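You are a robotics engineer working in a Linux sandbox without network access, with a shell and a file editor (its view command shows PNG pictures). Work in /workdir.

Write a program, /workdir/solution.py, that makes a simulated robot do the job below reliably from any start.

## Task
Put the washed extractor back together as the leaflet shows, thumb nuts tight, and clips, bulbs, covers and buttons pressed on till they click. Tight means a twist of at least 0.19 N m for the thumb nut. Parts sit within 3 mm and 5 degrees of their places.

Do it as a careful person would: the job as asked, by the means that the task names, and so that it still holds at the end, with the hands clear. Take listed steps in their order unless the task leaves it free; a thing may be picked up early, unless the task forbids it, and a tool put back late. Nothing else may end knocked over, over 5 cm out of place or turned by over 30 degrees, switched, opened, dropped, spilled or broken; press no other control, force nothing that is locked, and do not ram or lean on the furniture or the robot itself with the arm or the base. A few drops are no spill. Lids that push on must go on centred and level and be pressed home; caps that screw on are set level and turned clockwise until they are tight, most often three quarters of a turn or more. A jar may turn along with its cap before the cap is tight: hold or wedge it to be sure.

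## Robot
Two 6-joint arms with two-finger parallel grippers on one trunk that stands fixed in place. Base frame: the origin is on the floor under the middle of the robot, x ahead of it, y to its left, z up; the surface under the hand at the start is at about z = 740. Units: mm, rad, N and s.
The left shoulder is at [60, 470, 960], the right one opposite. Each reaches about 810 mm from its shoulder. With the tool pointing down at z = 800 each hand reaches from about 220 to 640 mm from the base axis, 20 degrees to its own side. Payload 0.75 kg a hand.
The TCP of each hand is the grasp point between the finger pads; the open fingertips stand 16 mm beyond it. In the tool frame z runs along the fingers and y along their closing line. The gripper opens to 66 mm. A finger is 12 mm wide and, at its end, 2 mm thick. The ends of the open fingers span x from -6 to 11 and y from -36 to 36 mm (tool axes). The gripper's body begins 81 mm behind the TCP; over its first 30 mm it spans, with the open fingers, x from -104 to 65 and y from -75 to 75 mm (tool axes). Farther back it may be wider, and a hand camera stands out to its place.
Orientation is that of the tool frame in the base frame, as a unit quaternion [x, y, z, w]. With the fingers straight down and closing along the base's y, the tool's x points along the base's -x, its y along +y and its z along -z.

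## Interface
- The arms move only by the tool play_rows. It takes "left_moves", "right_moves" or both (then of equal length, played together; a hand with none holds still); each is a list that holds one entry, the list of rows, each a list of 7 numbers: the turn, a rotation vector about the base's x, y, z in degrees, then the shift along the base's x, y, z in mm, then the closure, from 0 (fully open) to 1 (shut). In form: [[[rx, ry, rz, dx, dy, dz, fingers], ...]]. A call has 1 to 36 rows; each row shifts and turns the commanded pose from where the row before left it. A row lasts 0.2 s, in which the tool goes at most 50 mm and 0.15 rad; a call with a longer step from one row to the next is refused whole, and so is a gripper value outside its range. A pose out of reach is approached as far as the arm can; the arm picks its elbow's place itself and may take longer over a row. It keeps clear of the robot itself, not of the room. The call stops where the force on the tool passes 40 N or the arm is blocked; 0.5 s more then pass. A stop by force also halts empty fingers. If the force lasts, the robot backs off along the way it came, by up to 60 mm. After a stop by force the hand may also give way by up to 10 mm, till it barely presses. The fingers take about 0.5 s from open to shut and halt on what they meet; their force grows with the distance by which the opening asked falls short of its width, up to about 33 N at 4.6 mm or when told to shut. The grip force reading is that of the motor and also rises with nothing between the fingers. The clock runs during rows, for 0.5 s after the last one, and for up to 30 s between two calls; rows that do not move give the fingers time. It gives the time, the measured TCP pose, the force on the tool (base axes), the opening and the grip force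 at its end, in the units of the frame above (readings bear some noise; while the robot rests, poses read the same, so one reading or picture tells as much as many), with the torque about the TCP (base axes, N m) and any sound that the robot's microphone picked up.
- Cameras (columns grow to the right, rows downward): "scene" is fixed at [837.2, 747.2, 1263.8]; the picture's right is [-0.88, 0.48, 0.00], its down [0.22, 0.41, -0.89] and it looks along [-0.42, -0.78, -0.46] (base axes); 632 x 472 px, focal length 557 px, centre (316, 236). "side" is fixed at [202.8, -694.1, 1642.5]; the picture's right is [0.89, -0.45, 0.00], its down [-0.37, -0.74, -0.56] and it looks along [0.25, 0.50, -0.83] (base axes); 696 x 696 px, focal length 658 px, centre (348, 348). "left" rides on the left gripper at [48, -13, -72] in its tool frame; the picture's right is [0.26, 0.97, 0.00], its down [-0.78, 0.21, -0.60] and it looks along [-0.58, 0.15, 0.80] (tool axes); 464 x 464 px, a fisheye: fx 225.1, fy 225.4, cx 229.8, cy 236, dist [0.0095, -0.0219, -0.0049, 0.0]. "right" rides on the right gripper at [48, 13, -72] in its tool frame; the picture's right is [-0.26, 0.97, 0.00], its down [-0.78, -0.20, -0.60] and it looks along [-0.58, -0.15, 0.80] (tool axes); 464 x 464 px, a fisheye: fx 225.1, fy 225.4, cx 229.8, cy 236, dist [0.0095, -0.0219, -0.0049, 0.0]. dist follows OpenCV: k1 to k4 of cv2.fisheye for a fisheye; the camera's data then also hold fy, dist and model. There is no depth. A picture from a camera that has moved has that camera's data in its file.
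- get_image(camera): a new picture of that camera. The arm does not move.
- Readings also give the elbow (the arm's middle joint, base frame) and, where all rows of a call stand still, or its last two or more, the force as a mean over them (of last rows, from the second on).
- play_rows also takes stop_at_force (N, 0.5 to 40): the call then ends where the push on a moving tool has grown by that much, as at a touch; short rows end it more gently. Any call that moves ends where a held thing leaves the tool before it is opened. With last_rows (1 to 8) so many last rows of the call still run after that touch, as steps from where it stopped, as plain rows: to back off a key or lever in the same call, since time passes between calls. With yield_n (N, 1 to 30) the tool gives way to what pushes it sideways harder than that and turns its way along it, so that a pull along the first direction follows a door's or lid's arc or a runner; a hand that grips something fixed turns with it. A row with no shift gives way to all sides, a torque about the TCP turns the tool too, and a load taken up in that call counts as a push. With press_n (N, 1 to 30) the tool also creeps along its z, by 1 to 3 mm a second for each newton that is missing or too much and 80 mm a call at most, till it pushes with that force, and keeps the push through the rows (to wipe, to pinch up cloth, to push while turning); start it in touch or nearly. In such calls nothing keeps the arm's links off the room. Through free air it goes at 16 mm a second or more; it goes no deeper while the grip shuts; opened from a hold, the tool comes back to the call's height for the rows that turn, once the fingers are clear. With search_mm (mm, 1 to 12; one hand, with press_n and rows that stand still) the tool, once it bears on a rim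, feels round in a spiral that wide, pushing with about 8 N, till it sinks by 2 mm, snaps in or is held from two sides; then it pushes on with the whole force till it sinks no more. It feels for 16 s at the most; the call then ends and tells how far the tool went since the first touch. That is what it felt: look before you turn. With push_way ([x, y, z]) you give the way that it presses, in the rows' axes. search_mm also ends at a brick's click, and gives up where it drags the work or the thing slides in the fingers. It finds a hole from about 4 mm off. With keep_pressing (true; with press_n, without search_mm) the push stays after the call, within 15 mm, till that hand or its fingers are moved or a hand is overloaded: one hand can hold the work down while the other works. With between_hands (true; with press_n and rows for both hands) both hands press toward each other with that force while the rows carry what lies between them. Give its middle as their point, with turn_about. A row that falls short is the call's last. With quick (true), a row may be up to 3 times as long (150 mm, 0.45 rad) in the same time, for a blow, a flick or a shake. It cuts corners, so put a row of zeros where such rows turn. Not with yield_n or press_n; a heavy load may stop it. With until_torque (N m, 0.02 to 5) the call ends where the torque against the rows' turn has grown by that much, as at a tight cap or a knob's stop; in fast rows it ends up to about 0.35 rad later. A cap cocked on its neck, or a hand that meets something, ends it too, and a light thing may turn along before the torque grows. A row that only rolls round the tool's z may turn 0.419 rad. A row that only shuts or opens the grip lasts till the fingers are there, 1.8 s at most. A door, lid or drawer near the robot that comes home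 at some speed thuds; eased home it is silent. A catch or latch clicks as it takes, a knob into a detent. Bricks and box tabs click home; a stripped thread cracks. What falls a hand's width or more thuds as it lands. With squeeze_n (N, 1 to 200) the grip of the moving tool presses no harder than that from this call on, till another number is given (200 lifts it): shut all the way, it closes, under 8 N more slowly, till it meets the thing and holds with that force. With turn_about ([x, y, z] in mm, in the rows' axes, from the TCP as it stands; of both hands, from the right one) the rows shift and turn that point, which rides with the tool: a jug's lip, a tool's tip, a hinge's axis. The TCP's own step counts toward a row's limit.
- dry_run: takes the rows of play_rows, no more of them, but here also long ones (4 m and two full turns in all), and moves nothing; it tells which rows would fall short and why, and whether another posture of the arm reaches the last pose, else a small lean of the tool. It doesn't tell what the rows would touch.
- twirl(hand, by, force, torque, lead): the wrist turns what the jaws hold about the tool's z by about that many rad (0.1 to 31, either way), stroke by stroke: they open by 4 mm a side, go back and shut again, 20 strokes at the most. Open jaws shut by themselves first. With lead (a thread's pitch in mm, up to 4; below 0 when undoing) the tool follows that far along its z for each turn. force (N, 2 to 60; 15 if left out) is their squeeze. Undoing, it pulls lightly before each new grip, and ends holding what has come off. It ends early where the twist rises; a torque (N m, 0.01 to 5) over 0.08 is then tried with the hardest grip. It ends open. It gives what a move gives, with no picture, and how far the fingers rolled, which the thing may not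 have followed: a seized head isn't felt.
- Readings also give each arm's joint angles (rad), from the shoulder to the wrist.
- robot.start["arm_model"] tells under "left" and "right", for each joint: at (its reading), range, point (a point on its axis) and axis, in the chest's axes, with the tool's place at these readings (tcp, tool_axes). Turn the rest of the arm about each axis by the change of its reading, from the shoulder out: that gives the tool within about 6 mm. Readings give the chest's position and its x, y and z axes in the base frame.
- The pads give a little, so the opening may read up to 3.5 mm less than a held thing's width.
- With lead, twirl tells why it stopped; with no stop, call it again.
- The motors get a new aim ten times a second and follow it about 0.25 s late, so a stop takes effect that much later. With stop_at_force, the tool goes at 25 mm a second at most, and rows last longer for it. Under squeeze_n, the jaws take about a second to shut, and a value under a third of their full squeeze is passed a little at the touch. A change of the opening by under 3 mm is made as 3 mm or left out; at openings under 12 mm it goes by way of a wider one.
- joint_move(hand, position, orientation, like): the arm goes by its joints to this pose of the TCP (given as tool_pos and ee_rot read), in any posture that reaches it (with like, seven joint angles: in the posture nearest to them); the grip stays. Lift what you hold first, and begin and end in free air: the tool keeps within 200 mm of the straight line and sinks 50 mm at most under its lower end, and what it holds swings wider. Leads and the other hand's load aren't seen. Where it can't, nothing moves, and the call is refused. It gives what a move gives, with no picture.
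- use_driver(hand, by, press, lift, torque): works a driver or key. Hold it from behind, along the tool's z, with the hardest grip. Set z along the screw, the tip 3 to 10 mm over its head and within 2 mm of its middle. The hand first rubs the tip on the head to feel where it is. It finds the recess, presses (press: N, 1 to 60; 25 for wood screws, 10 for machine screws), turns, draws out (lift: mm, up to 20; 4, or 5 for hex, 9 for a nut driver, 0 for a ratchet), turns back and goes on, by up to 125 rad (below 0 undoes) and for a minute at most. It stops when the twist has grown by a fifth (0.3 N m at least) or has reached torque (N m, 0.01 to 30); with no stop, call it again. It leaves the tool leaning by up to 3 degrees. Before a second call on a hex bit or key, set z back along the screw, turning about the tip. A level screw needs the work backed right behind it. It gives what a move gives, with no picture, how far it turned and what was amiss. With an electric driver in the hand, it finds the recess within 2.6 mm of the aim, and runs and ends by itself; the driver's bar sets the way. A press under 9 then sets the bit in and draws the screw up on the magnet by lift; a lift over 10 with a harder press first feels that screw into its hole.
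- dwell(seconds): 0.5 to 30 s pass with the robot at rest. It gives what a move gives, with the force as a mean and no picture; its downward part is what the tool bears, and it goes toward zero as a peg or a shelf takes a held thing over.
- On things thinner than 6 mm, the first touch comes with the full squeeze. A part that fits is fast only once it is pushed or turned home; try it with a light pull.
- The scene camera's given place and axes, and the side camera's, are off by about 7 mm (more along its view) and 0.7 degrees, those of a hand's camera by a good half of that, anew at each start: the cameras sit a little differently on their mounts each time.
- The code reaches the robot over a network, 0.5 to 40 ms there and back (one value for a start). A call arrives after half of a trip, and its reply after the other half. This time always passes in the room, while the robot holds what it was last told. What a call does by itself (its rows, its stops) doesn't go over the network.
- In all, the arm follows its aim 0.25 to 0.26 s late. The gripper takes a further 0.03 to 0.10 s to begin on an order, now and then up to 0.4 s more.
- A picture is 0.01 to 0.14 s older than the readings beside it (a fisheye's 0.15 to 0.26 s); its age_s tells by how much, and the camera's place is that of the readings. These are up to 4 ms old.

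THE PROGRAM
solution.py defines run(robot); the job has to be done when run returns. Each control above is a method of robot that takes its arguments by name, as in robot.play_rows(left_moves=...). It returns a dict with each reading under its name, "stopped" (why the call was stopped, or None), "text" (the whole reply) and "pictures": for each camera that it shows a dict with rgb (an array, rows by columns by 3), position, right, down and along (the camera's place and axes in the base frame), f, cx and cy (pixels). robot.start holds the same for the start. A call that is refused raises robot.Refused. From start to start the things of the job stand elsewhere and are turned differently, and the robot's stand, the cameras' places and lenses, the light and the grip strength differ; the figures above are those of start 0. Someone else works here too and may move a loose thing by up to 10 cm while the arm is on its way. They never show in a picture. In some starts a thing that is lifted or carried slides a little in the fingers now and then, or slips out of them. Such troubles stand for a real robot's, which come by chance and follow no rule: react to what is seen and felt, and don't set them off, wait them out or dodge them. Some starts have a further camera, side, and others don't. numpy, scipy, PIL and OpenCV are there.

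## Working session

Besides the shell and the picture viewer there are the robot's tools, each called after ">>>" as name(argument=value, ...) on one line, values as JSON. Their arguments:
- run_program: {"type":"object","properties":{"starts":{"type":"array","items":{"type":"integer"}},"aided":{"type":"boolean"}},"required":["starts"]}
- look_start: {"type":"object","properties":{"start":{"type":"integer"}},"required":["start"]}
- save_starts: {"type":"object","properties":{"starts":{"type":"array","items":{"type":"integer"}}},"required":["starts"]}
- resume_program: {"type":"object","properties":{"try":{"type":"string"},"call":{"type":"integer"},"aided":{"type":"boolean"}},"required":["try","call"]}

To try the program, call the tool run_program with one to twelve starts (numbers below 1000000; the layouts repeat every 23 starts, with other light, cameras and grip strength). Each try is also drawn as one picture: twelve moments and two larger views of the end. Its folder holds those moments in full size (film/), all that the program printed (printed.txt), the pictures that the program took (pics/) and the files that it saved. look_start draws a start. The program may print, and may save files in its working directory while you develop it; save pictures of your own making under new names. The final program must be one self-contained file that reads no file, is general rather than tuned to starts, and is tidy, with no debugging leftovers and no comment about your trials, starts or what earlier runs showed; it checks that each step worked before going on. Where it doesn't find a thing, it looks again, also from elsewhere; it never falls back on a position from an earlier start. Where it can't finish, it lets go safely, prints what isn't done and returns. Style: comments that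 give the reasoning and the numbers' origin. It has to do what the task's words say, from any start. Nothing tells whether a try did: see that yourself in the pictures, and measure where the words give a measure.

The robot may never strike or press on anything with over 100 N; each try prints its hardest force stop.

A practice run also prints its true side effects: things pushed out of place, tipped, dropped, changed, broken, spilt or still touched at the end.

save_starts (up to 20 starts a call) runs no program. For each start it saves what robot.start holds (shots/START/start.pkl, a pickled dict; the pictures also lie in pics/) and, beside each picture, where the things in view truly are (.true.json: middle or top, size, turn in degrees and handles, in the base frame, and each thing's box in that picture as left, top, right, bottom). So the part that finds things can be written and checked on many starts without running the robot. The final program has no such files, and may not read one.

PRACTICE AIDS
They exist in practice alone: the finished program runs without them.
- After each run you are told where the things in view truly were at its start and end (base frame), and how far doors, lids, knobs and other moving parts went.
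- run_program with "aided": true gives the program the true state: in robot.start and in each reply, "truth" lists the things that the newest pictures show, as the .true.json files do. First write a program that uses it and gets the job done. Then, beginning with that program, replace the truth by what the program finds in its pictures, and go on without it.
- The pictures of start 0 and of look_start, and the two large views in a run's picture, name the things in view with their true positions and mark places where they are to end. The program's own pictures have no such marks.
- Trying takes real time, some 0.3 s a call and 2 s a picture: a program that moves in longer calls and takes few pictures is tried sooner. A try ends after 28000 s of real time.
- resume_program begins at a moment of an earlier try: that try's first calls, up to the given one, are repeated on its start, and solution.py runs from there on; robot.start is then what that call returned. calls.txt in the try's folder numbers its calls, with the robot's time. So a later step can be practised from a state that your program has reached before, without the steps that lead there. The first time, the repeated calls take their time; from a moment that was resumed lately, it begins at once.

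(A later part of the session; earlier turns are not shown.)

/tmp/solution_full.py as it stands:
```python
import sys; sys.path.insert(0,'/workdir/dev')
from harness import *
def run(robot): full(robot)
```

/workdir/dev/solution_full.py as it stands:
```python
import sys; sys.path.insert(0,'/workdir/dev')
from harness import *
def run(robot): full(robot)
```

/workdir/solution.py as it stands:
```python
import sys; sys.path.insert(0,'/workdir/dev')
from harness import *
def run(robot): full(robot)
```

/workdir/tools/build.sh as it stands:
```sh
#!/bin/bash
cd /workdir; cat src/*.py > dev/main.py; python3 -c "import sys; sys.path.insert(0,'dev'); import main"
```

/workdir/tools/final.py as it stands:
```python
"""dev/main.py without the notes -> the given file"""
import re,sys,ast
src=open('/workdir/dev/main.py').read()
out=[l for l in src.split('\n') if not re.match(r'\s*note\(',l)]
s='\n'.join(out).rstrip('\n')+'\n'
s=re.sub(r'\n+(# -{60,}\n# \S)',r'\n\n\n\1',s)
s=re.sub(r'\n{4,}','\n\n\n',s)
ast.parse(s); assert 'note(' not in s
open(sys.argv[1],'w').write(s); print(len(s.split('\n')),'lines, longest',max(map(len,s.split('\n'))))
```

```bash
cd /workdir && bash tools/build.sh && python3 tools/final.py solution.py && cp solution.py data/safety_021.py && cat src/80_carry.py
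```

```text
2353 lines, longest 201
# ----------------------------------------------------------------------------------------------
# Handling one part
# ----------------------------------------------------------------------------------------------

class Setback(Exception):
    """Something didn't work out; the hands are empty and the step can be planned anew."""


class GiveUp(Exception):
    """The job can't be finished."""


class Carry:
    """One move of a part: picked up, brought along, and set down or put into its seat."""

    def __init__(self, job, part, move):
        self.job, self.scene, self.part, self.kind = job, job.scene, part, part.kind
        self.move, self.arm, self.seat = move, move.arm, move.seat
        self.body = job.scene.body  # as this arm sees it, which makes up for the errors of its readings
        self.hold = None  # the part's pose in the tool frame
        self.bias = np.zeros(3)  # added to the aim after the part has caught on one side of its seat
        self.pushed = False  # whether it has been pushed against something

    # ---- taking

    def find(self, span):
        """Look for the loose part within so many mm of where it was last seen, then round about."""
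        part, picture, things = self.part, self.arm.look(), self.scene.things(self.part)
        turns = [a + b for a in range(-20, 21, 10) for b in (0, 180)] if is_lying(part.pose) else range(-10, 11, 5)
        seen = fit_resting(picture, self.kind, part.pose, things, span, turns, leeway=3)
        if seen.merit < 0.6:
            others = [p for p in self.scene.loose if p is not part and p.kind is self.kind]
            near = [s for s in detect(picture, [self.kind], part.middle, 160, things) if s.merit > 0.45 and not any(overlap(s, p) for p in others)]
            seen = max([seen, *near], key=lambda s: s.merit)
        before, now = part.pose, aligned(self.kind, seen.pose, part.pose)
        note(self.arm, picture, "find", (self.kind, seen.pose), merit=seen.merit, moved=gap(before, now))
        if seen.merit < 0.35:
            self.arm.failed.append(self.move.pick.tool)
            self.job.lose(part, part.middle, "isn't where it was")
        part.pose = now
        if norm(gap(before, now) * [1, 1, 1, 60, 60, 60]) > 14:
            raise Setback(f"the {self.kind.name} has moved")

    def pick(self):
        arm, part, grip = self.arm, self.part, self.move.pick
        aim = inverse(part.pose) @ grip.tool
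        arm.preset(grip.opening)
        self.job.travel(arm, raised(grip.tool, 75))
        self.find(12)
        arm.line(raised(part.pose @ aim, 28))
        arm.settle(raised(part.pose @ aim, 28), PAD, 3.0, 1)
        self.find(6)
        self.close_on(part.pose @ aim)
        self.taken_at = arm.pose
        arm.line(raised(arm.pose, 26))
        self.check_hold()

    def take_in_place(self, z):
        """Grip the part where it stands in its seat, at this height."""
        arm, grip = self.arm, self.move.pick
        arm.preset(grip.opening)
        self.job.travel(arm, raised(grip.tool, 35))
        self.inspect(z)
        tool = self.body @ self.seat.at(z) @ inverse(self.move.goal) @ grip.tool
        arm.steer(raised(tool, 15), PAD)
        self.close_on(tool, self.body @ self.seat.at(z))

    def close_on(self, tool, T=None):
        """Grip the part, which is at T or where it was last seen."""
        arm, grip = self.arm, self.move.pick
        arm.steer(tool, PAD)
        arm.settle(tool, PAD, 1.0, 3)
        straightened = turned(self.part.pose if T is None else T, rot_z(grip.askew), apply(tool, PAD))
        self.hold = inverse(tool) @ straightened
        self.hold[[0, 2], 3] = (inverse(arm.pose) @ straightened)[[0, 2], 3]  # the pads centre it along y
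        missed = norm(apply(tool, PAD) - apply(arm.pose, PAD))
        if missed < 5:
            if abs(grip.askew) > 20 * DEG:
                arm.shut(6)  # a hard squeeze would shoot it out before it has turned
            arm.shut()
        note(arm, None, "grip", off=gap(tool, arm.pose), missed=missed, width=arm.width, want=grip.width)
        if missed >= 5 or not -5 < arm.width - grip.width < 2 + 12 * abs(grip.askew):  # the pads give by up to 3.5 mm
            arm.failed.append(grip.tool)
            self.let_go(grip.opening)
            raise Setback(f"no good grip on the {self.kind.name}")

    def check_hold(self):
        if self.arm.width < 0.5 * self.move.pick.width:
            self.job.lose(self.part, apply(self.arm.pose, PAD), "slipped out")

    def let_go(self, opening):
        self.arm.open(opening)
        self.arm.line(raised(self.arm.pose, 35))

    # ---- carrying

    def bring(self, tool):
        self.job.travel(self.arm, tool, apply(self.hold, self.kind.rims[::3, :3]), self.part)
        self.check_hold()

    def look(self):
        """The part's pose in the fingers and the body's, from one picture; gives the angle by
        which the part has pivoted since the last look."""
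        picture, before = self.arm.look(), self.hold
        fit = fit_held(picture, self.kind, picture.tool @ before, apply(picture.tool, PAD), self.body, self.pushed)
        self.hold = inverse(picture.tool) @ fit.pose
        turn = to_rotvec(self.hold[:3, :3] @ before[:3, :3].T)
        note(self.arm, picture, "sight", (self.kind, fit.pose), held=fit.support, slid=np.r_[apply(self.hold @ inverse(before), PAD) - PAD, turn], w=self.arm.width)
        if self.seat:
            self.see_body(picture, fit.pose)
        return abs(turn[1])

    def see_body(self, picture, T):
        """Take the body's pose from a picture in which the part is at T."""
        seen = self.job.see_body(picture, [(self.kind.solids, T)] + self.scene.covers(self.part))
        self.body = self.body if seen is None else seen

    def allows(self, tool):
        """Whether the hand can get to a pose that differs from the planned one."""
        points = hand_cloud(round(self.move.pick.width))[0]
        return self.arm.kin.spare(tool) >= 0 and self.scene.obstacles(self.part).room(apply(tool, points), -1) >= 0

    def set_down(self, planned, goal, opening):
        """Leave the part at a resting place; level, if the hand can lean as that needs."""
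        arm, middle = self.arm, (0, 0, self.kind.height / 2)
        self.bring(raised(planned, 30))
        self.look()
        tool = aligned(self.kind, goal, planned @ self.hold) @ inverse(self.hold)
        if not self.allows(tool):
            tool = shifted(planned, apply(goal, middle) - apply(planned @ self.hold, middle))
            tool = raised(tool, apply(goal, self.kind.rims[:, :3])[:, 2].min() - apply(tool @ self.hold, self.kind.rims[:, :3])[:, 2].min())
        arm.steer(raised(tool, 8), PAD)
        arm.settle(raised(tool, 8), PAD, 2.0, 1)
        for _ in range(2):  # a little too low, so that the part doesn't drop when the fingers open
            arm.steer(raised(tool, -2), PAD)
        note(arm, None, "rest", off=gap(tool, arm.pose), lean=np.degrees(gap(planned, tool)[3:]))
        self.check_hold()
        self.part.pose = shifted(goal, (apply(arm.pose @ self.hold, middle) - apply(goal, middle)) * [1, 1, 0])
        self.let_go(opening)

    # ---- fitting

    def tool_at(self, z):
        seat = shifted(self.body @ self.seat.at(z), self.bias)
        return aligned(self.kind, seat, self.move.place.tool @ self.hold) @ inverse(self.hold)

    def offset(self):
        """The foot's offset from the seat's axis and its height over the top face, by the readings."""
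        return (inverse(self.body @ self.seat.at(0)) @ self.arm.pose @ self.hold)[:3, 3]

    def aim(self, z, within=None, tries=0):
        if self.arm.steer(self.tool_at(z), self.hold[:3, 3], rest=2):
            self.arm.settle(self.tool_at(z), self.hold[:3, 3], within, tries)
        self.check_hold()

    def lower(self, depth):
        """Go down step by step, steering, till the part is at a depth or stops; tells which."""
        z, stalls = self.offset()[2], 0
        while z > depth + 1.5 and stalls < 2:  # once, it may just be the shoulder that sticks
            before, aim = z, max(z - (10 if z < self.seat.mouth - 11 else 5), depth - 1.5)
            self.aim(aim)
            z = self.offset()[2]
            note(self.arm, None, "lower", at=self.offset())
            stalls += before - z < min(2.5, 0.5 * (before - aim))
        return z < depth + self.seat.slop

    def caught(self):
        """Whether the part has caught on one side of its seat. The hand doesn't feel that, as the
        part pivots in the fingers. The next aim is then nearer to the other side."""
        wide = self.kind.radius > 25
        if not (wide or self.pushed) or self.look() < (2.5 if wide else 12) * DEG:
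            return False
        away = (self.arm.pose @ self.hold)[:3, 2] * [1, 1, 0]
        self.bias = self.bias + 1.5 * wide * away / (norm(away) + 1e-9)
        return True

    def offer(self, insist):
        """From over the seat, put the part in; tells whether it went in. Unless told to insist,
        a part that stands on the very mouth isn't pushed."""
        arm, seat = self.arm, self.seat
        depth = seat.rest + self.move.place.lift
        self.aim(seat.mouth + 3, 0.8, 5)
        note(arm, None, "offered", at=self.offset(), bias=self.bias)
        self.lower(max(depth, seat.mouth - 5))
        if self.caught() or (self.offset()[2] > seat.mouth - 1.5 and not insist):
            return False
        if not self.lower(depth) or self.kind is NUT:  # a nut has to sit square on its thread
            self.pushed |= self.offset()[2] > seat.mouth - 3
            arm.feel(3)
            self.check_hold()
            note(arm, None, "searched", at=self.offset())
            if self.offset()[2] < seat.mouth - 3:
                self.lower(depth)
        if self.clicked:
            return True
        if self.caught():
            return False
        off = self.offset()
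        return seat.depth - 4 < off[2] < depth + seat.slop and norm(off[:2]) < 4.5

    def insert(self):
        """Tells whether the part went into its seat."""
        arm, seat = self.arm, self.seat
        self.bring(self.tool_at(seat.mouth + 30))
        arm.sounds, deepest = "", seat.rest + self.move.place.lift
        for attempt in range(5):
            if attempt:
                arm.line(raised(arm.pose, seat.mouth + 30 - self.offset()[2]))
            self.look()
            if self.allows(self.tool_at(deepest)):
                self.aim(seat.mouth + 12, 2.0, 3)
                if self.kind is CHARCOAL:  # so near the well, too little of it can be told from the rim
                    self.see_body(arm.look(), arm.pose @ self.hold)
                else:
                    self.look()
            if not self.allows(self.tool_at(deepest)):
                break
            if self.offer(insist=attempt > 0):
                return True
        arm.failed.append(self.move.place.tool)
        return False

    @property
    def clicked(self):
        return self.arm.sounds.rfind("snap") > self.arm.sounds.rfind("pop")

    def press_home(self):
        """Push fits take up to 30 N; the joints' friction eats a few."""
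        for force in (20, 27, 33):
            if not self.clicked:
                self.arm.press(force)
                note(self.arm, None, "pressed", by=force, at=self.offset(), F=self.arm.force, w=self.arm.width)
        self.arm.relax()
        note(self.arm, None, "relaxed", at=self.offset(), F=self.arm.force)

    def inspect(self, z):
        """See the part in its seat, at about this height; gives the height seen, or None if the
        part doesn't sit there."""
        picture, kind, seat = self.arm.look(), self.kind, self.seat
        self.see_body(picture, self.body @ seat.at(z))
        guess, things = self.body @ seat.at(z), [(BODY, self.body)] + self.scene.covers(self.part)
        play = 2.5 if kind.period else 1
        fit = Fit(picture, guess, kind.edges(picture, things, kind not in PALE), (6, 4, 3, 2), guess, [play, play, 4, 0.01, 0.01, 0.02], doubt=0.3)
        askew = kind is GUARD and abs(guard_spin(picture, guess, things)) > 6 * DEG  # its ears then lie beside the studs
        height = (inverse(self.body) @ fit.pose)[2, 3]
        note(self.arm, picture, "inspect", (kind, fit.pose), self.body, at=gap(guess, fit.pose)[:3], want=float(z), sup=fit.support, n=fit.count, truth=guess)
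        return height if fit.support > 0.4 and not askew else None


class Screwing(Carry):
    """Turning a thumb nut down, stroke by stroke. Its thread has a pitch of 1 mm and six turns;
    it is tight some 15 degrees after it has come down. The fingers then slip on it at about
    0.35 N m, so a stroke too many does no harm."""
    FIRM = 0.27  # N m; the joints' friction alone reads up to 0.22

    def __init__(self, job, nut, sweep, seat, z):
        super().__init__(job, nut, Move(sweep.arm, Grip(0, None, 0), Grip(0, None, 0), None, seat))
        self.sweep, self.z, self.heading, self.turned = sweep, z, sweep.high, 0.0
        self.hold = inverse(raised(grasp(NUT, 0, sweep.tilt), 2))  # the fingertips stay clear of the guard's ears

    def tool(self, heading, lift=0.0):
        return pose(rot_z(heading * DEG), apply(self.body, (*self.seat.place, self.z + lift))) @ inverse(self.hold)

    def turn_to(self, heading, lift):
        count = int(abs(heading - self.heading) / 8) + 2
        self.arm.follow([self.tool(h, lift) for h in np.linspace(self.heading, heading, count)[1:]])
        self.heading = heading

    def twist(self):
        """The torque on the hand about the nut's axis, N m."""
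        arm = self.arm
        lever = (arm.pose[:3, 3] - apply(self.body, (*self.seat.place, 0))) / 1000
        return arm.reply[arm.name + "_wrist_torque"][2] + np.cross(lever, arm.force)[2]

    def stroke(self, high, low, lift):
        """Go back to one heading, so many mm over the nut, and turn it clockwise to another. Gives
        the twist that is left at the end, or None if the fingers didn't have the nut."""
        arm, twist = self.arm, None
        self.turn_to(high, lift)
        seen = self.inspect(self.z)
        if seen is not None:
            self.z = np.clip(0.7 * self.z + 0.3 * seen, self.seat.depth, self.seat.rest)
        if lift:
            arm.steer(self.tool(high, 14), PAD)
        arm.settle(self.tool(high), PAD, 0.8, 3)
        arm.settle(self.tool(high), PAD, 2.0, 4)
        before = self.offset() - self.z * UP
        if norm(before[:2]) < 3.5 and abs(before[2]) < 4:
            arm.shut()
            if seen is None and arm.width < NUT.radius:
                self.let_go(Sweep.OPENING)
                self.job.lose(self.part, apply(arm.pose, PAD), "has come off its stud")
            if self.holds_nut:
                self.z = max(self.seat.depth, self.z - (high - low) / 360)
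                self.turn_to(low, -1)
                twist = self.twist() if self.holds_nut else None
            note(arm, None, "stroke", by=high - low, z=float(self.z), before=before, after=self.offset(), twist=twist, F=arm.force, w=arm.width)
            arm.open(Sweep.OPENING, 2)
        note(arm, None, "free" if twist is not None else "MISS", twist=self.twist(), before=before)
        return twist

    @property
    def holds_nut(self):
        return abs(self.arm.width - 2 * NUT.radius) < 4

    def tighten(self):
        """Tells whether the nut ended down and tight. Strokes are short near the end, where the
        hand would otherwise roll off the nut."""
        sweep, turns = self.sweep, self.z - self.seat.depth
        self.arm.preset(Sweep.OPENING)
        self.job.travel(self.arm, self.tool(sweep.high, 30))
        middle, lift, firm, misses = (sweep.high + sweep.low) / 2, 30, 0, 0.0
        while firm < 3 and self.turned < turns + 1.5 and misses < 4:
            half = min(sweep.high - middle, max(22.5, 180 * (turns - 0.4 - self.turned)))
            twist = self.stroke(middle + half, middle - half, lift)
            lift, misses = (30, misses + 1) if twist is None else (0, max(0, misses - 0.5))
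            if twist is not None:
                self.turned += half / 180
                firm += self.turned > turns - 0.4 and twist > self.FIRM
        self.let_go(Sweep.OPENING)
        note(self.arm, None, "TIGHT", turned=float(self.turned), firm=firm, misses=misses, z=float(self.z))
        if misses < 4 and self.z < self.seat.depth + 1.5:
            return True
        self.arm.failed.append(self.tool(middle))
        return False


class Pulling(Carry):
    """Sliding the body over the table by the knob of its guard."""

    def slide(self, shift):
        """The arm is too soft to follow a line under load, so the force that it takes is fed
        forward, and corrected by how far each step gets."""
        arm, way, force = self.arm, shift / norm(shift), 12.0
        self.take_in_place(self.seat.depth)
        start, width = arm.pose, arm.width
        for _ in range(int(norm(shift) / 2) + 10):
            gone = (arm.pose[:3, 3] - start[:3, 3]) @ way
            if gone > norm(shift) - 3 or arm.width < width - 2 or arm.pose[2, 3] > start[2, 3] + 5:
                break  # there, or the fingers are coming off the knob
            ahead = shifted(start, (gone + 20) * way)
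            target = shifted(ahead, 0.7 * (arm.pose[:3, 3] - ahead[:3, 3]) * [1, 1, 0])
            arm.drive([arm.kin.solve(target)], 0, [force * way])
            step = (arm.pose[:3, 3] - start[:3, 3]) @ way - gone
            note(arm, None, "pull", force=force, step=step, off=arm.pose[:3, 3] - start[:3, 3], turn=np.degrees(gap(start, arm.pose)[3:]), F=arm.force, w=arm.width)
            force = np.clip(force + 0.4 * (5 - step), 0, 30)
        arm.relax()
        self.scene.body = shifted(self.body, gone * way)
        if gone < norm(shift) - 10:
            arm.failed.append(start)
        self.let_go(self.move.pick.opening)
        self.job.find_body(arm)
```

>>> run_program(starts=[111,112])

```text
start 111: the program ran to its end; ended at 1914 s after 1276 calls; force stops 2, the hardest at 41 N; side effects: none; picture: runs/021_start111/film.png
truly, at the start (base frame, mm): countertop extractor middle [469.0, -150.0, 773.0], turned -92.0 degrees; fan impeller middle [349.0, 232.0, 758.0], turned -88.0 degrees; fan guard middle [387.0, -522.0, 754.0], turned -90.0 degrees; charcoal filter middle [567.0, 238.0, 755.0], turned -88.0 degrees; grease filter middle [570.0, 123.0, 755.0], turned -88.0 degrees; charcoal filter middle [570.0, -410.0, 755.0], turned -90.0 degrees; grease filter middle [570.0, -525.0, 755.0], turned -90.0 degrees; grease cup middle [385.0, 136.0, 760.0], turned 176.0 degrees; thumb nut middle [469.0, 146.0, 751.0], turned -88.0 degrees; thumb nut middle [481.0, -421.0, 751.0], turned -168.0 degrees; thumb nut middle [272.0, -432.0, 747.0], turned -138.0 degrees; filter clip middle [372.0, 76.0, 753.0], turned -126.0 degrees; plug-in bulb middle [289.0, -239.0, 748.0], turned -3.0 degrees; lamp cover middle [301.0,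 -84.0, 757.0], turned 9.0 degrees; filter clip middle [307.0, -377.0, 753.0], turned 163.0 degrees; plug-in bulb middle [440.0, -640.0, 748.0], turned -47.0 degrees
truly, at the end (base frame, mm): countertop extractor middle [385.0, -148.0, 773.0], turned -93.0 degrees; fan impeller middle [417.0, -150.0, 770.0], turned -122.0 degrees; fan guard middle [417.0, -151.0, 802.0], turned -93.0 degrees; charcoal filter middle [424.0, -31.0, 771.0], turned -93.0 degrees; grease filter middle [423.0, -29.0, 796.0], turned -92.0 degrees; charcoal filter middle [413.0, -268.0, 771.0], turned -93.0 degrees; grease filter middle [413.0, -269.0, 796.0], turned -93.0 degrees; grease cup middle [385.0, 136.0, 760.0], turned 176.0 degrees; thumb nut middle [482.0, -153.0, 803.0], turned 160.0 degrees; thumb nut middle [417.0, -150.0, 781.0], turned -153.0 degrees; thumb nut middle [352.0, -147.0, 803.0], turned -168.0 degrees; filter clip middle [358.0, -27.0, 802.0], turned -115.0 degrees; plug-in bulb middle [309.0, 3.0, 807.0], turned 70.0 degrees; lamp cover middle [436.0, -420.0, 761.0], turned -23.0 degrees; filter clip middle [347.0, -267.0, 802.0], turned -170.0 degrees; plug-in bulb middle [296.0, -293.0, 807.0], turned 3.0 degrees
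stopped: the lamp cover doesn't get fast; not done: lamp cover, lamp cover, grease cup, red button, green button, yellow button

start 112: the program ran to its end; ended at 1623 s after 1091 calls; force stops 0; side effects: none; picture: runs/021_start112/film.png
truly, at the start (base frame, mm): countertop extractor middle [544.0, -50.0, 773.0], turned -91.0 degrees; fan impeller middle [507.0, 463.0, 754.0], turned 8.0 degrees; fan guard middle [437.0, -422.0, 754.0], turned -90.0 degrees; charcoal filter middle [620.0, 350.0, 755.0], turned -90.0 degrees; grease filter middle [620.0, 235.0, 755.0], turned -90.0 degrees; charcoal filter middle [620.0, -310.0, 755.0], turned -90.0 degrees; grease filter middle [620.0, -425.0, 755.0], turned -90.0 degrees; grease cup middle [639.0, 459.0, 756.0], turned 21.0 degrees; thumb nut middle [514.0, 320.0, 751.0], turned 135.0 degrees; thumb nut middle [520.0, -335.0, 751.0], turned -90.0 degrees; thumb nut middle [314.0, -285.0, 747.0], turned -132.0 degrees; filter clip middle [357.0, 330.0, 753.0], turned -51.0 degrees; plug-in bulb middle [320.0, 278.0, 748.0], turned 40.0 degrees; lamp cover middle [361.0, 92.0, 757.0], turned 133.0 degrees; filter clip middle [438.0, -334.0, 753.0], turned -100.0 degrees; plug-in bulb middle [345.0, -186.0, 748.0], turned 166.0 degrees
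truly, at the end (base frame, mm): countertop extractor middle [545.0, -50.0, 773.0], turned -92.0 degrees; fan impeller middle [577.0, -51.0, 770.0], turned -96.0 degrees; fan guard middle [578.0, -51.0, 802.0], turned 89.0 degrees; charcoal filter middle [620.0, 350.0, 755.0], turned -90.0 degrees; grease filter middle [620.0, 235.0, 755.0], turned -90.0 degrees; charcoal filter middle [620.0, -310.0, 755.0], turned -90.0 degrees; grease filter middle [620.0, -425.0, 755.0], turned -90.0 degrees; grease cup middle [639.0, 459.0, 756.0], turned 21.0 degrees; thumb nut middle [629.0, -61.0, 805.0], turned 147.0 degrees; thumb nut middle [577.0, -51.0, 781.0], turned -144.0 degrees; thumb nut middle [512.0, -49.0, 803.0], turned 50.0 degrees; filter clip middle [357.0, 330.0, 753.0], turned -51.0 degrees; plug-in bulb middle [320.0, 278.0, 748.0], turned 40.0 degrees; lamp cover middle [361.0, 92.0, 757.0], turned 133.0 degrees; filter clip middle [438.0, -334.0, 753.0], turned -100.0 degrees; plug-in bulb middle [345.0, -186.0, 748.0], turned 166.0 degrees
trying again: the guard doesn't go in
trying again: the thumb nut doesn't go in
trying again: no good grip on the thumb nut
trying again: the thumb nut isn't where it was
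stopped: no thumb nut is in sight and in reach; not done: thumb nut, charcoal filter, charcoal filter, grease filter, grease filter, clip, clip, bulb, bulb, lamp cover, lamp cover, grease cup, red button, green button, yellow button
```

View /workdir/runs/021_start111/film.png

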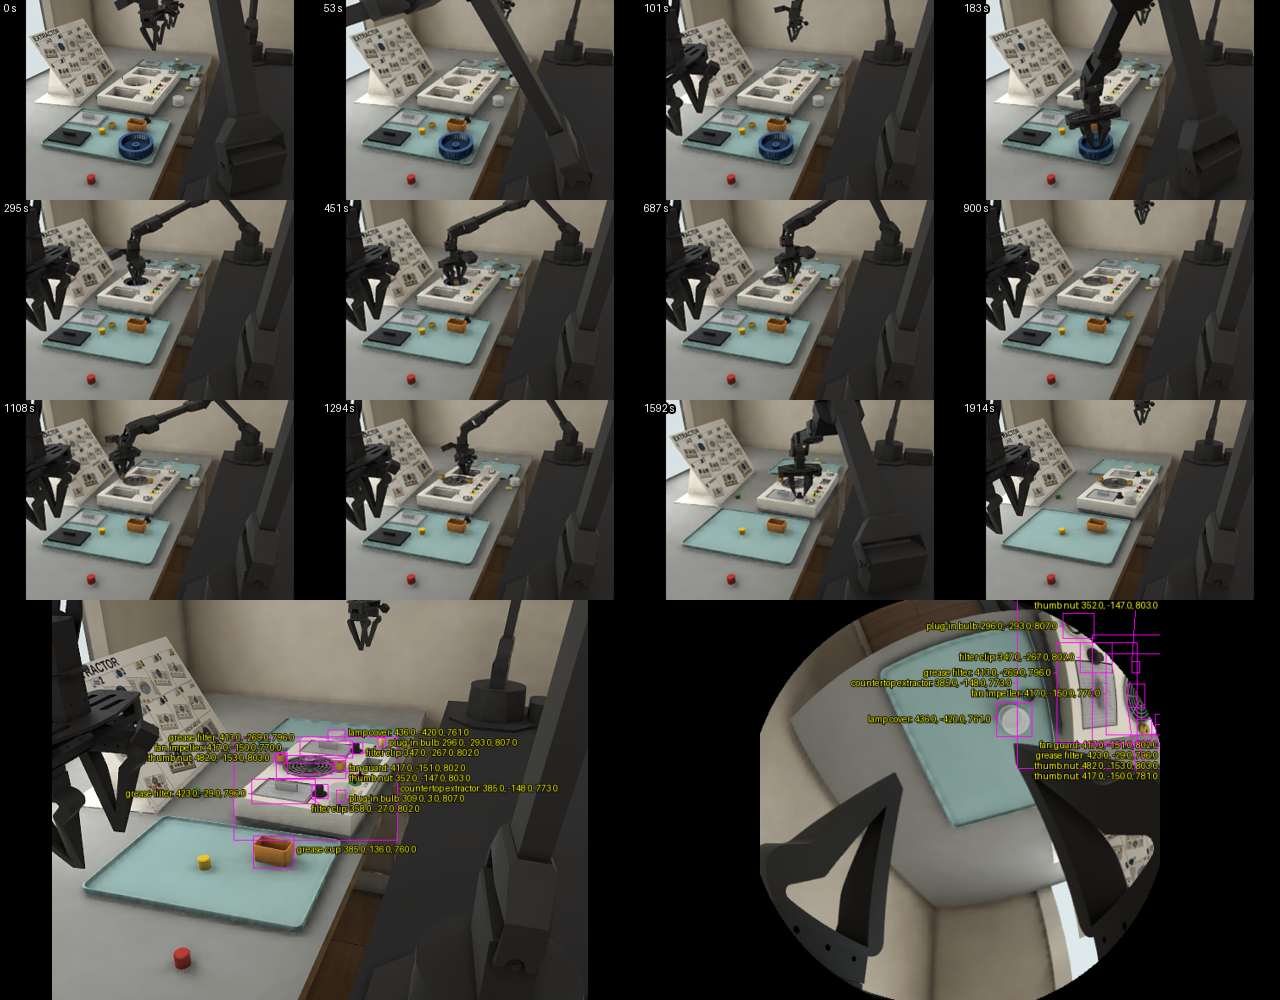

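```bash
cd /workdir && cat dev/harness.py && ls runs/021_start111 && ls runs/021_start111/pics | wc -l && tail -5 runs/021_start111/calls.txt | cut -c1-300 && cat dev/rec.py dev/presses.py | head -80
```

```text
"""dev only: notes, overlays, checkpoints"""
import os; os.environ['OPENBLAS_NUM_THREADS']='1'
import sys,pickle,glob,time,traceback,itertools; sys.path.insert(0,'/workdir/dev')
import main
from main import *
from rec import Rec
cv2.setNumThreads(1); np.set_printoptions(precision=1,suppress=True,linewidth=220)
S=dict(robot=None,f=None,n=0,base=0)
def fmt(v):
    if isinstance(v,np.ndarray):
        if v.shape==(6,): v=v/[1,1,1,DEG,DEG,DEG]
        return '['+' '.join(f'{x:.1f}' for x in v.ravel())+']'
    return f'{v:.2f}' if isinstance(v,(float,np.floating)) else str(v)
def log(*a):
    if not S['f']: S['f']=open('notes.txt','w')
    r=S['robot']; print(f"{r.n+S['base']} t{r.t:.0f}",*a,file=S['f'],flush=True)
def note(arm,picture,tag,part=None,body_pose=None,**kw):
    if 'truth' in kw:
        T=kw.pop('truth'); r=S['robot']
        if r.truth is not None:
            if picture is None: r.get_image(camera=arm.name)
            c=[t for t in r.truth if norm(np.array(t['centre'][:2])-T[:2,3])<14 and (not part or part[0].name.split()[-1] in t['name']) and (part or 'nut' in t['name'])]
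            kw['true']=' '.join(f"{t['centre']} y{t.get('yaw')} t{t.get('tilt')}".replace('.0','').replace(', ',',') for t in c)
    log(arm.name[0] if arm else '-',tag,part[0].name if part else '',' '.join(f'{k}={fmt(v)}' for k,v in kw.items()))
    if picture is not None:
        im=cv2.resize(picture.raw[...,::-1],None,fx=2,fy=2,interpolation=cv2.INTER_CUBIC)
        def dots(P,col):
            if len(P):
                for u in picture.pixels(P[:,:3]): cv2.circle(im,tuple(((u+.5)*2-.5).round().astype(int)),1,col,-1)
        if part and part[1] is not None:
            for E,t in part[0].edges(picture)(part[1]): dots(apply(part[1],E[:,:3]),(0,0,255))
        if body_pose is not None:
            P=apply(body_pose,TOP_EDGES[:,:3]); dots(P[picture.sees(P)],(0,200,0))
        os.makedirs('o',exist_ok=True); cv2.imwrite(f"o/{S['robot'].n+S['base']:04d}_{tag}.jpg",im)
main.note=note; main.print=lambda *a:None
class Rec2(Rec):
    def __getattr__(s,name):
        call=Rec.__getattr__(s,name)
        def c(**kw):
            r=call(**kw)
            if name!='get_image':
                ex=[l for l in r['text'].split('\n') if l.strip() and not l.startswith(('time_s','left_','right_','chest','left joints','right joints','stops so far'))]
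                if ex: log('   >',' | '.join(ex).replace('; the commanded pose is now the measured one','').replace(' tool went since the first touch','')[:300])
            return r
        return c
def wrap_robot(robot):
    S['robot']=Rec2(robot); return S['robot']
KINDS={k.name:k for k in COUNTS}
class P(pickle.Pickler):
    def persistent_id(s,o):
        if isinstance(o,Kind): return ('kind',o.name)
        if isinstance(o,Rec): return ('robot',)
        if isinstance(o,Seat): return ('seat',[x for st in STEPS for x in st].index(o))
class U(pickle.Unpickler):
    def persistent_load(s,i): return KINDS[i[1]] if i[0]=='kind' else S['robot'] if i[0]=='robot' else [x for st in STEPS for x in st][i[1]]
def save(job,tag):
    n=S['robot'].n+S['base']; os.makedirs('ck',exist_ok=True)
    with open(f'ck/{n}.pkl','wb') as f: P(f).dump(job)
    log('== checkpoint',tag)
def restore(run,n):
    S['base']=n; return U(open(f'/workdir/runs/{run}/ck/{n}.pkl','rb')).load()
def full(robot,job=None):
    """the whole job, going on after a step that fails"""
    if job is None:
        robot=wrap_robot(robot); job=Job(robot); job.look_round(); sc=job.scene
        log('survey',len(sc.loose),sc.body[:2,3].round(),[(p.kind.name,p.pose[:2,3].round().tolist(),round(float(p.merit),2)) for p in sc.loose if p.merit<.6],[k.name for k in sc.missing()])
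    sc=job.scene; bad=[]
    for seats in job.to_do:
        if not seats: continue
        save(job,seats[0].kind.name)
        try: job.fill(seats)
        except Exception as e:
            log('FAILED',e if isinstance(e,GiveUp) else traceback.format_exc()); bad.append(str(e)[:60])
            for a in job.arms:
                if a.closure==1: a.open(min(66,a.width+12)); a.line(raised(a.pose,35))
            for s in seats:
                P=[p for p in sc.loose if p.kind is s.kind]
                if P: sc.loose.remove(min(P,key=lambda p:norm(p.pose[:3,3]-(sc.body@s.at(0))[:3,3])))
                sc.fitted.append(Sighting(s.kind,s.at(s.depth),1))
            seats.clear()
    save(job,'end')
    try: job.tidy_up()
    except Exception as e: log('FAILED',traceback.format_exc()); bad.append('back')
    job.stand_clear(job.arms); log('END',bad); print('END',bad)
calls.txt
film
film.png
pics
printed.txt
solution.py
424
1272 1906.3 s play_rows
1273 1907.4 s play_rows
1274 1908.6 s dwell
1275 1908.6 s get_image
1276 1914.0 s play_rows
import pickle,time,numpy as np
class Rec:
    """logging proxy: replies (without pixels) go to log.pkl, one pickle per call"""
    def __init__(s,robot,echo=False):
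        s.r=robot; s.start=robot.start; s.Refused=robot.Refused; s.f=open('log.pkl','wb'); s.n=0; s.echo=echo; s.truth=robot.start.get('truth'); s.t=0; s.tag=''
        pickle.dump(('start',{},robot.start,''),s.f)
    def __getattr__(s,name):
        def call(**kw):
            r=getattr(s.r,name)(**kw); s.n+=1; s.t=r.get('time_s',s.t)
            if r.get('truth'): s.truth=r['truth']
            pickle.dump((name,kw,{k:v for k,v in r.items() if k!="text" or name!="get_image"},s.tag),s.f); s.f.flush()
            if name!='get_image':
                ex=[l for l in r['text'].split('\n') if not l.startswith(('time_s','left_','right_','chest','left joints','right joints'))]
                if ex and s.echo: print(f'   [{s.n} {name} t={s.t}]',' | '.join(ex))
            return r
        return call
def load(d):
    f=open(f'/workdir/runs/{d}/log.pkl','rb'); o=[]
    while True:
        try: o.append(pickle.load(f))
        except EOFError: return o
class Replay:
    """gives the logged replies in order, whatever is asked"""
    def __init__(s,run):
        s.L=load(run); s.start=s.L[0][2]; s.i=0; s.Refused=RuntimeError; s.tag=''
    def __getattr__(s,name):
        def call(**kw):
            s.i+=1
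            while s.L[s.i][0]!=name: s.i+=1
            return s.L[s.i][2]
        return call
    def things(s):
        out={}
        for n,kw,r,t in s.L[:s.i+1]:
            for t in r.get('truth') or []: out[(t['name'],tuple(t['centre']))]=t
        return list(out.values())
import sys; sys.path.insert(0,'/workdir/dev')
from harness import *
from rec import load
def calls(run):
    f=open(f'/workdir/runs/{run}/log.pkl','rb'); o=[]
    while True:
        try: n,kw,r,_=pickle.load(f); r.pop('pictures',None) if n!='start' else 0; o.append((n,kw,r))
        except EOFError: return o
def arms_of(run):
    n=min(int(os.path.basename(f)[:-4]) for f in glob.glob(f'/workdir/runs/{run}/ck/*.pkl')); return {a.name[0]:a for a in restore(run,n).arms}
if __name__=='__main__':
  rows=[]
  for run in sorted(glob.glob(f'/workdir/runs/{sys.argv[1]}_*')):
    run=os.path.basename(run); L=calls(run); A=arms_of(run); first=None
    for l in open(f'/workdir/runs/{run}/notes.txt'):
        if ' pressed ' in l:
            n=int(l.split()[0]); a=A[l.split()[2]]; by=int(l.split('by=')[1].split()[0])
            if first is None: first=n-1
            a.read(L[first][2]); T0=a.pose; q0=a.q; F0=a.force; a.read(L[n][2]); T1=a.pose
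            R=rot_z(a.kin.bearing(T0[:3,3])); d=R.T@(apply(T1,PAD)-apply(T0,PAD)); load=a.kin.jacobian(q0+a.offsets,apply(T0,PAD))[:3].T@(-by*UP)/STIFFNESS
            rows.append((round(abs(tilt_of(T0))),f"{run[9:]} {n} t{tilt_of(T0):.0f} r{norm((T0[:3,3]-a.kin.shoulder)[:2]):.0f} q5={q0[4]/DEG:.0f} by{by} d={fmt(d)} F0={fmt(R.T@F0)} F={fmt(R.T@a.force)} dq={fmt((a.q-q0)[[1,2,4]]/DEG)} cmd={fmt(load[[1,2,4]]/DEG)}"))
        elif 'relaxed' in l: first=None
  rows.sort(key=lambda r:-r[0]); print('\n'.join(r[1] for r in rows[:int(sys.argv[2])])); print('\n'.join(r[1] for r in rows[-40::8]))
```

```bash
cd /workdir && cp dev/solution_full.py solution.py && cat tools/sum.sh tools/ev.sh && cat src/40_arm.py
```

```text
#!/bin/bash
# sum.sh RUNPREFIX : events per try
for d in /workdir/runs/$1_*; do echo -n "$(basename $d | sed 's/.*start//') [$(tail -1 $d/notes.txt | cut -d' ' -f2)]: "; grep -h -E "SETBACK|FAILED|thud|left the|AGAIN|SLIDE|heard: pop|crack| search |N, over|force on|blocked|fell short" $d/notes.txt | sed -E 's/ t[0-9]+ +/ /; s/- SETBACK +why=//; s/the //g; s/no good grip on/NG/; s/ filter//; s/.heard://; s/ search .*/ search/; s/stopped in row [0-9]+ \([a-z]+ hand\)://; s/shift=//; s/\.[0-9]//g' | cut -c1-${2:-44} | awk '{$1=$1; k=$0; sub(/^[0-9]+ /,"",k); if (k==last) {n++} else {if(n)printf "x%d",n+1; n=0; printf "; %s",$0}; last=k} END{if(n)printf "x%d",n+1}'; echo; done
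#!/bin/bash
# ev.sh RUN from to : compact notes between call numbers
awk -v a=$2 -v b=$3 '$1+0>=a && $1+0<=b && $1 ~ /^[0-9]+$/' /workdir/runs/$1/notes.txt | grep -v -e checkpoint | sed 's/stopped in row \([0-9]*\) ([a-z]* hand): it sank.*/sank/; s/ force=.*//; s/-0\.0\b/0/g; s/\.0\b//g; s/  */ /g; s/ thumb / /; s/ filter//' | cut -d' ' -f1,3- | awk '{ if ($3=="lower") {printf "%s", (l? "":$1" lower") substr($0,index($0,"at=")+3); l=1} else {if(l) print ""; l=0; print substr($0,1,200)} }'
# ----------------------------------------------------------------------------------------------
# One arm: readings, pictures and motion
# ----------------------------------------------------------------------------------------------

FULL_OPENING = 66.0
PAD = np.array([4.0, 0.0, 12.0])  # the point of the tool that is brought onto a part's axis
SQUEEZE = 30  # N, a little under the gripper's full force
STIFFNESS = 1000 * np.array([90, 240, 310, 55, 140, 100])  # of the joints in N mm a radian, from how a pushing tool gives way
# A finger in the tool frame, y counted outward from its pad: two convex pieces, and three edges
# of its outline with the background on their left. Measured in the hand cameras' pictures.
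BLADE = np.array([(-0.8, 0, 16), (9, 0, 16), (9, 2, 16), (-0.8, 2, 16), (-21, 6, -40), (18, 23, -30), (18, 5, -30),
                  (-29, 10, -64), (14, 28, -52)])
KNUCKLE = np.array([(x, y, z) for y in (6, 28) for x, z in ((20, -37), (25, -43), (27, -49), (15, -78), (-27, -75))])
FINGER_EDGES = np.vstack([line((-15.1, 4.0, -23.2), (-0.8, 0, 16), 2.5), line((-0.8, 0, 16), (9, 0, 16), 1),
                          line((9, 2, 16), (14.5, 14.3, -11.6), 2.5)])


def both_fingers(points, opening):
    one = points + [0, opening / 2, 0]
    return one, one * [1, -1, 1]


class Arm:
    def __init__(self, robot, name):
        self.robot, self.name, self.side = robot, name, 1 if name == "left" else -1
        start = robot.start
        self.kin = Kinematics(start["arm_model"][name], np.array(start["chest position"]).round())
        self.offsets = np.zeros(6)  # true joint angles less the read ones
        self.slack = np.zeros(6)  # where in its dead band each joint's command stands
        self.load = np.zeros(6)  # how much farther it stands, to make the tool push
        self.closure, self.sounds = 0.0, ""
        self.failed = []  # tool poses at which something went wrong
        self.cast = np.ones(3, np.float32)
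        heading = self.side * 5 * DEG  # parked high over its own side, out of the other arm's way
        self.parking = pose(tool_axes(heading, 0), self.kin.shoulder + 330 * toward(heading) + 30 * UP)
        self.read(start)
        self.given_mount = inverse(self.kin.forward(self.q)) @ Picture(start["pictures"][name]).given
        self.mount = self.given_mount.copy()  # the camera's true pose in the tool frame

    def read(self, reply):
        name = self.name
        self.q = self.kin.solve(pose(Rotation.from_quat(reply[name + "_ee_rot"]).as_matrix(), reply[name + "_tool_pos"]))
        self.width = reply[name + "_width"]
        self.force = np.array(reply[name + "_wrist_force"])
        self.reply = reply
        self.sounds += "".join(text for text in reply["text"].splitlines() if text.startswith("heard"))

    @property
    def pose(self):
        return self.kin.forward(self.q + self.offsets)

    # ---- pictures

    def look(self):
        self.read(self.robot.dwell(seconds=0.6))  # a picture is up to 0.26 s old, and the arm creeps on after a move
        return self.develop(Picture(self.robot.get_image(camera=self.name)["pictures"][self.name]))

    def develop(self, picture, margin=2):
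        """Give a picture its true pose and strike out the fingers, with a margin in pixels."""
        if not hasattr(picture, "q"):
            picture.q, picture.width = self.kin.solve(picture.given @ inverse(self.given_mount)), self.width
        picture.tool = self.kin.forward(picture.q + self.offsets)
        picture.pose, picture.cast = picture.tool @ self.mount, self.cast
        covered = np.zeros_like(picture.disc)
        covered[415:] = 1  # the gripper's rail
        for piece in (*both_fingers(BLADE, picture.width), *both_fingers(KNUCKLE, picture.width)):
            P = apply(inverse(self.mount), piece)
            P = P[cv2.convexHull((P[:, :2] / np.maximum(P[:, 2:], 1)).astype(np.float32), returnPoints=False)[:, 0]]
            border = np.linspace(P, np.roll(P, -1, 0), 6, endpoint=False, axis=1).reshape(-1, 3)
            cv2.fillPoly(covered, [np.round(picture.project(border)).astype(np.int32)], 1)
        picture.free = picture.disc & (1 - cv2.dilate(covered, np.ones((2 * margin + 1,) * 2, np.uint8)))
        picture.black = np.median(picture.raw[:415][(picture.disc & covered)[:415] > 0])  # the fingers tell the exposure
        return picture

    def fit_fingers(self, pictures):
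        """Where the open fingers stand before the camera. In the mean of many pictures they alone
        stay sharp. The mount is off by some millimetres, but hardly turned."""
        view, mean = copy.copy(pictures[0]), np.mean([p.pale() for p in pictures], 0)
        view.pose, view.free = self.given_mount, view.disc
        one = FINGER_EDGES + [0, view.width / 2, 0, 0, 0, 0]
        edges = [(np.vstack([one, one * [1, -1, 1, -1, 1, -1]]), mean)]
        fits = [Fit(view, pose(p=shift), lambda T: edges, (14, 10, 7, 5, 3, 2, 2), pose(), [5] * 3 + [0.2 * DEG] * 3)
                for shift in np.vstack([np.zeros(3), 5 * np.eye(3), -5 * np.eye(3)])]
        return max(fits, key=lambda fit: fit.support)

    # ---- motion

    def play(self, rows, **options):
        self.read(self.robot.play_rows(**{self.name + "_moves": [rows]}, **options))
        return self.reply

    def still(self, count):
        return [[0, 0, 0, 0, 0, 0, self.closure]] * count

    def rows(self, A, B):
        shift, turn = B[:3, 3] - A[:3, 3], to_rotvec(B[:3, :3] @ A[:3, :3].T)
        n = int(max(norm(shift) / 49, norm(turn) / 0.148)) + 1  # a row may go 50 mm and 0.15 rad
        return [[*(turn / DEG / n).tolist(), *(shift / n).tolist(), self.closure]] * n

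    def dead_band(self):
        """Half the angle by which a joint's command can move before friction lets the joint
        follow: the least that quick reversals show, as making up for more sets the arm hunting.
        The shoulder's grows with its load; the elbow's fades as the arm stretches."""
        wrist = self.kin.wrist(self.pose)
        shoulder, elbow = 0.55 + 0.2 * (norm(wrist[:2]) - 450) / 150, np.interp(norm(wrist), (490, 590), (0.25, 0))
        return np.array([0.13, shoulder, elbow, 0.05, 0.05, 0.15]) * DEG

    def command(self, q):
        """The pose to ask for so that the joints come to read q: the arm's weight bends the
        shoulder, the elbow and the wrist by so many degrees."""
        T, axes, _ = self.kin.links(q)
        reach, lever = norm(self.kin.wrist(T)[:2]), axes[4] @ np.cross(UP, T[:3, 2])
        return self.kin.forward(q - np.array([0, 1.13 + 0.41 * (reach - 450) / 150, 0.55, 0, 0.5 * lever, 0]) * DEG)

    def drive(self, goals, rest=1, forces=None, **options):
        """Take the arm through true joint angles, pushing with a force at each if any is given;
        tells whether it got through. Each joint's command runs ahead of the joint by its dead
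        band, so that the joint turns round when the path does; that of a joint which is to stay
        goes to the middle of the band, where small errors don't move it."""
        band, start, q, slack, rows = self.dead_band(), self.q, self.q + self.load, self.slack, []
        if forces is not None:
            goals = [goal + self.kin.jacobian(goal, apply(self.kin.forward(goal), PAD))[:3].T @ force / STIFFNESS for goal, force in zip(goals, forces)]
        command = self.command(q + slack)
        for goal in np.array(goals) - self.offsets:
            slack = np.where(np.abs(goal - q) > 0.05 * DEG, np.sign(goal - q) * np.maximum(band, slack * np.sign(goal - q)), 0.6 * slack)
            q, target = goal, self.command(goal + slack)
            rows += self.rows(command, target)
            command = target
        rows += self.still(rest)
        for first in range(0, len(rows), 36):
            if self.play(rows[first:first + 36], **options)["stopped"]:
                self.slack = self.load = np.zeros(6)  # after a stop the command is the measured pose
                return False
        self.load = (q - self.q) * (forces is not None)
        stuck = (np.abs(self.q - start) < 0.12 * DEG) & (forces is None)
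        self.slack = np.where(stuck, np.clip(slack + q - self.q, -2 * band - 0.2 * DEG, 2 * band + 0.2 * DEG), np.clip(slack, -band, band))
        return True

    def follow(self, path, **options):
        return self.drive([self.kin.solve(T) for T in path], **options)

    def line(self, T, step=25.0, **options):
        return self.follow(self.kin.straight(self.pose, T, step), **options)

    def swing(self, T, **options):
        return self.follow(self.kin.swing(self.pose, T), **options)

    def steer(self, T, point, **options):
        """A short move that brings a point of the tool to where it would be at T. The waist and
        the shoulder stick most, so the wrist takes up small errors by leaning a little."""
        now = self.pose
        rise = (apply(T, point) - apply(now, point))[2]
        base = raised(now, rise) if abs(rise) > 1.5 else now
        error = np.r_[apply(T, point) - apply(base, point), to_rotvec(T[:3, :3] @ base[:3, :3].T)]
        if norm(error[:3]) > 4 or norm(error[3:]) > 2 * DEG:
            return self.line(T, 12, **options)
        q = self.kin.solve(base)
        weights = 1 / np.array([0.25, 0.25, 0.7, 1.2 * DEG, 1.2 * DEG, 0.5 * DEG])
        ease = np.array([0.15, 0.3 if abs(rise) > 3 else 0.1, 0.5, 2, 2, 1]) * DEG
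        A = weights[:, None] * self.kin.jacobian(q, apply(base, point)) * ease
        step = ease * np.linalg.solve(A.T @ A + np.eye(6), A.T @ (weights * error))
        return self.drive(np.linspace(self.q + self.offsets, q + step, int(abs(rise) / 10) + 2)[1:], **options)

    def settle(self, T, point, within=1.0, tries=4):
        """Correct by the readings until the point is within so many mm sideways, twice that in height."""
        for _ in range(tries):
            near = norm((apply(T, point) - apply(self.pose, point)) * [1, 1, 0.5]) < within and norm(gap(self.pose, T)[3:]) < 1.5 * DEG
            if near or not self.steer(T, point):
                break

    def press(self, force):
        """Push straight down with so many N. Merely aiming lower would also push sideways, as hard
        as downward when the hand leans."""
        self.drive([self.q + self.offsets] * 8, 3, np.linspace(0, -force * UP, 9)[1:])

    def relax(self):
        """Stop pushing, or the hand would drop when it opens. The joints' friction keeps a few N up."""
        self.play(self.rows(self.command(self.q + self.slack + self.load), self.command(self.q)) + self.still(1))
        self.slack = self.load = np.zeros(6)

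    def feel(self, span):
        """Push down lightly, feeling round for a hole within so many mm."""
        if not self.play(self.still(5), press_n=8, push_way=[0, 0, -1], search_mm=span)["stopped"]:
            self.play(self.still(5), press_n=1, push_way=[0, 0, -1])
        self.slack = self.load = np.zeros(6)

    def preset(self, opening):
        """The opening for the moves to come."""
        self.closure = float(np.clip(1 - opening / FULL_OPENING, 0, 1))

    def open(self, opening, rest=3):
        self.preset(opening)
        self.play(self.still(rest))

    def shut(self, squeeze=SQUEEZE):
        self.preset(0)
        self.play(self.still(4), squeeze_n=squeeze)

    def within_reach(self, T, spare=24):
        """T, drawn toward the shoulder as far as needed."""
        while self.kin.reach_left(T) < spare:
            T = shifted(T, -4 * toward(self.kin.bearing(T[:3, 3])))
        return T

    @property
    def parked(self):
        return norm(gap(self.pose, self.parking)[:3]) < 40

    def park(self):
        if not self.parked:
            self.swing(self.parking)


def calibrate(arms, views, fingers, body):
    """Joint offsets, camera mounts and the body's pose that explain the views, each an arm, a
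    picture and the body's pose in the camera. The spreads are what the readings are off by."""
    noise = np.array([0.6] * 3 + [0.15 * DEG] * 3)
    spread = np.array([1, 1, 1, 2.5, 2.5, 2.5]) * DEG
    units = np.array([1, 1, 1, DEG, DEG, DEG])

    def adopt(x):
        for arm, own in zip(arms, x[4:].reshape(2, 12)):
            arm.offsets = own[:6] * spread
            arm.mount = inverse(fingers[arm].pose @ small(own[6:] * units)) @ arm.given_mount
        return pose(rot_z(yaw_of(body) + x[3] * DEG), [*(body[:2, 3] + x[:2]), TABLE + BODY_HEIGHT + x[2]])

    def misfit(x):
        back = inverse(adopt(x))
        out = [gap(inverse(M), back @ arm.kin.forward(p.q + arm.offsets) @ arm.mount) / noise for arm, p, M in views]
        for arm, own in zip(arms, x[4:].reshape(2, 12)):
            out += [own[:6], (own[6:] * units) @ np.linalg.cholesky(fingers[arm].information)]
        return np.concatenate(out + [x[:4] / [50, 50, 3, 10]])

    return adopt(least_squares(misfit, np.zeros(28), loss="soft_l1", f_scale=2).x)
```

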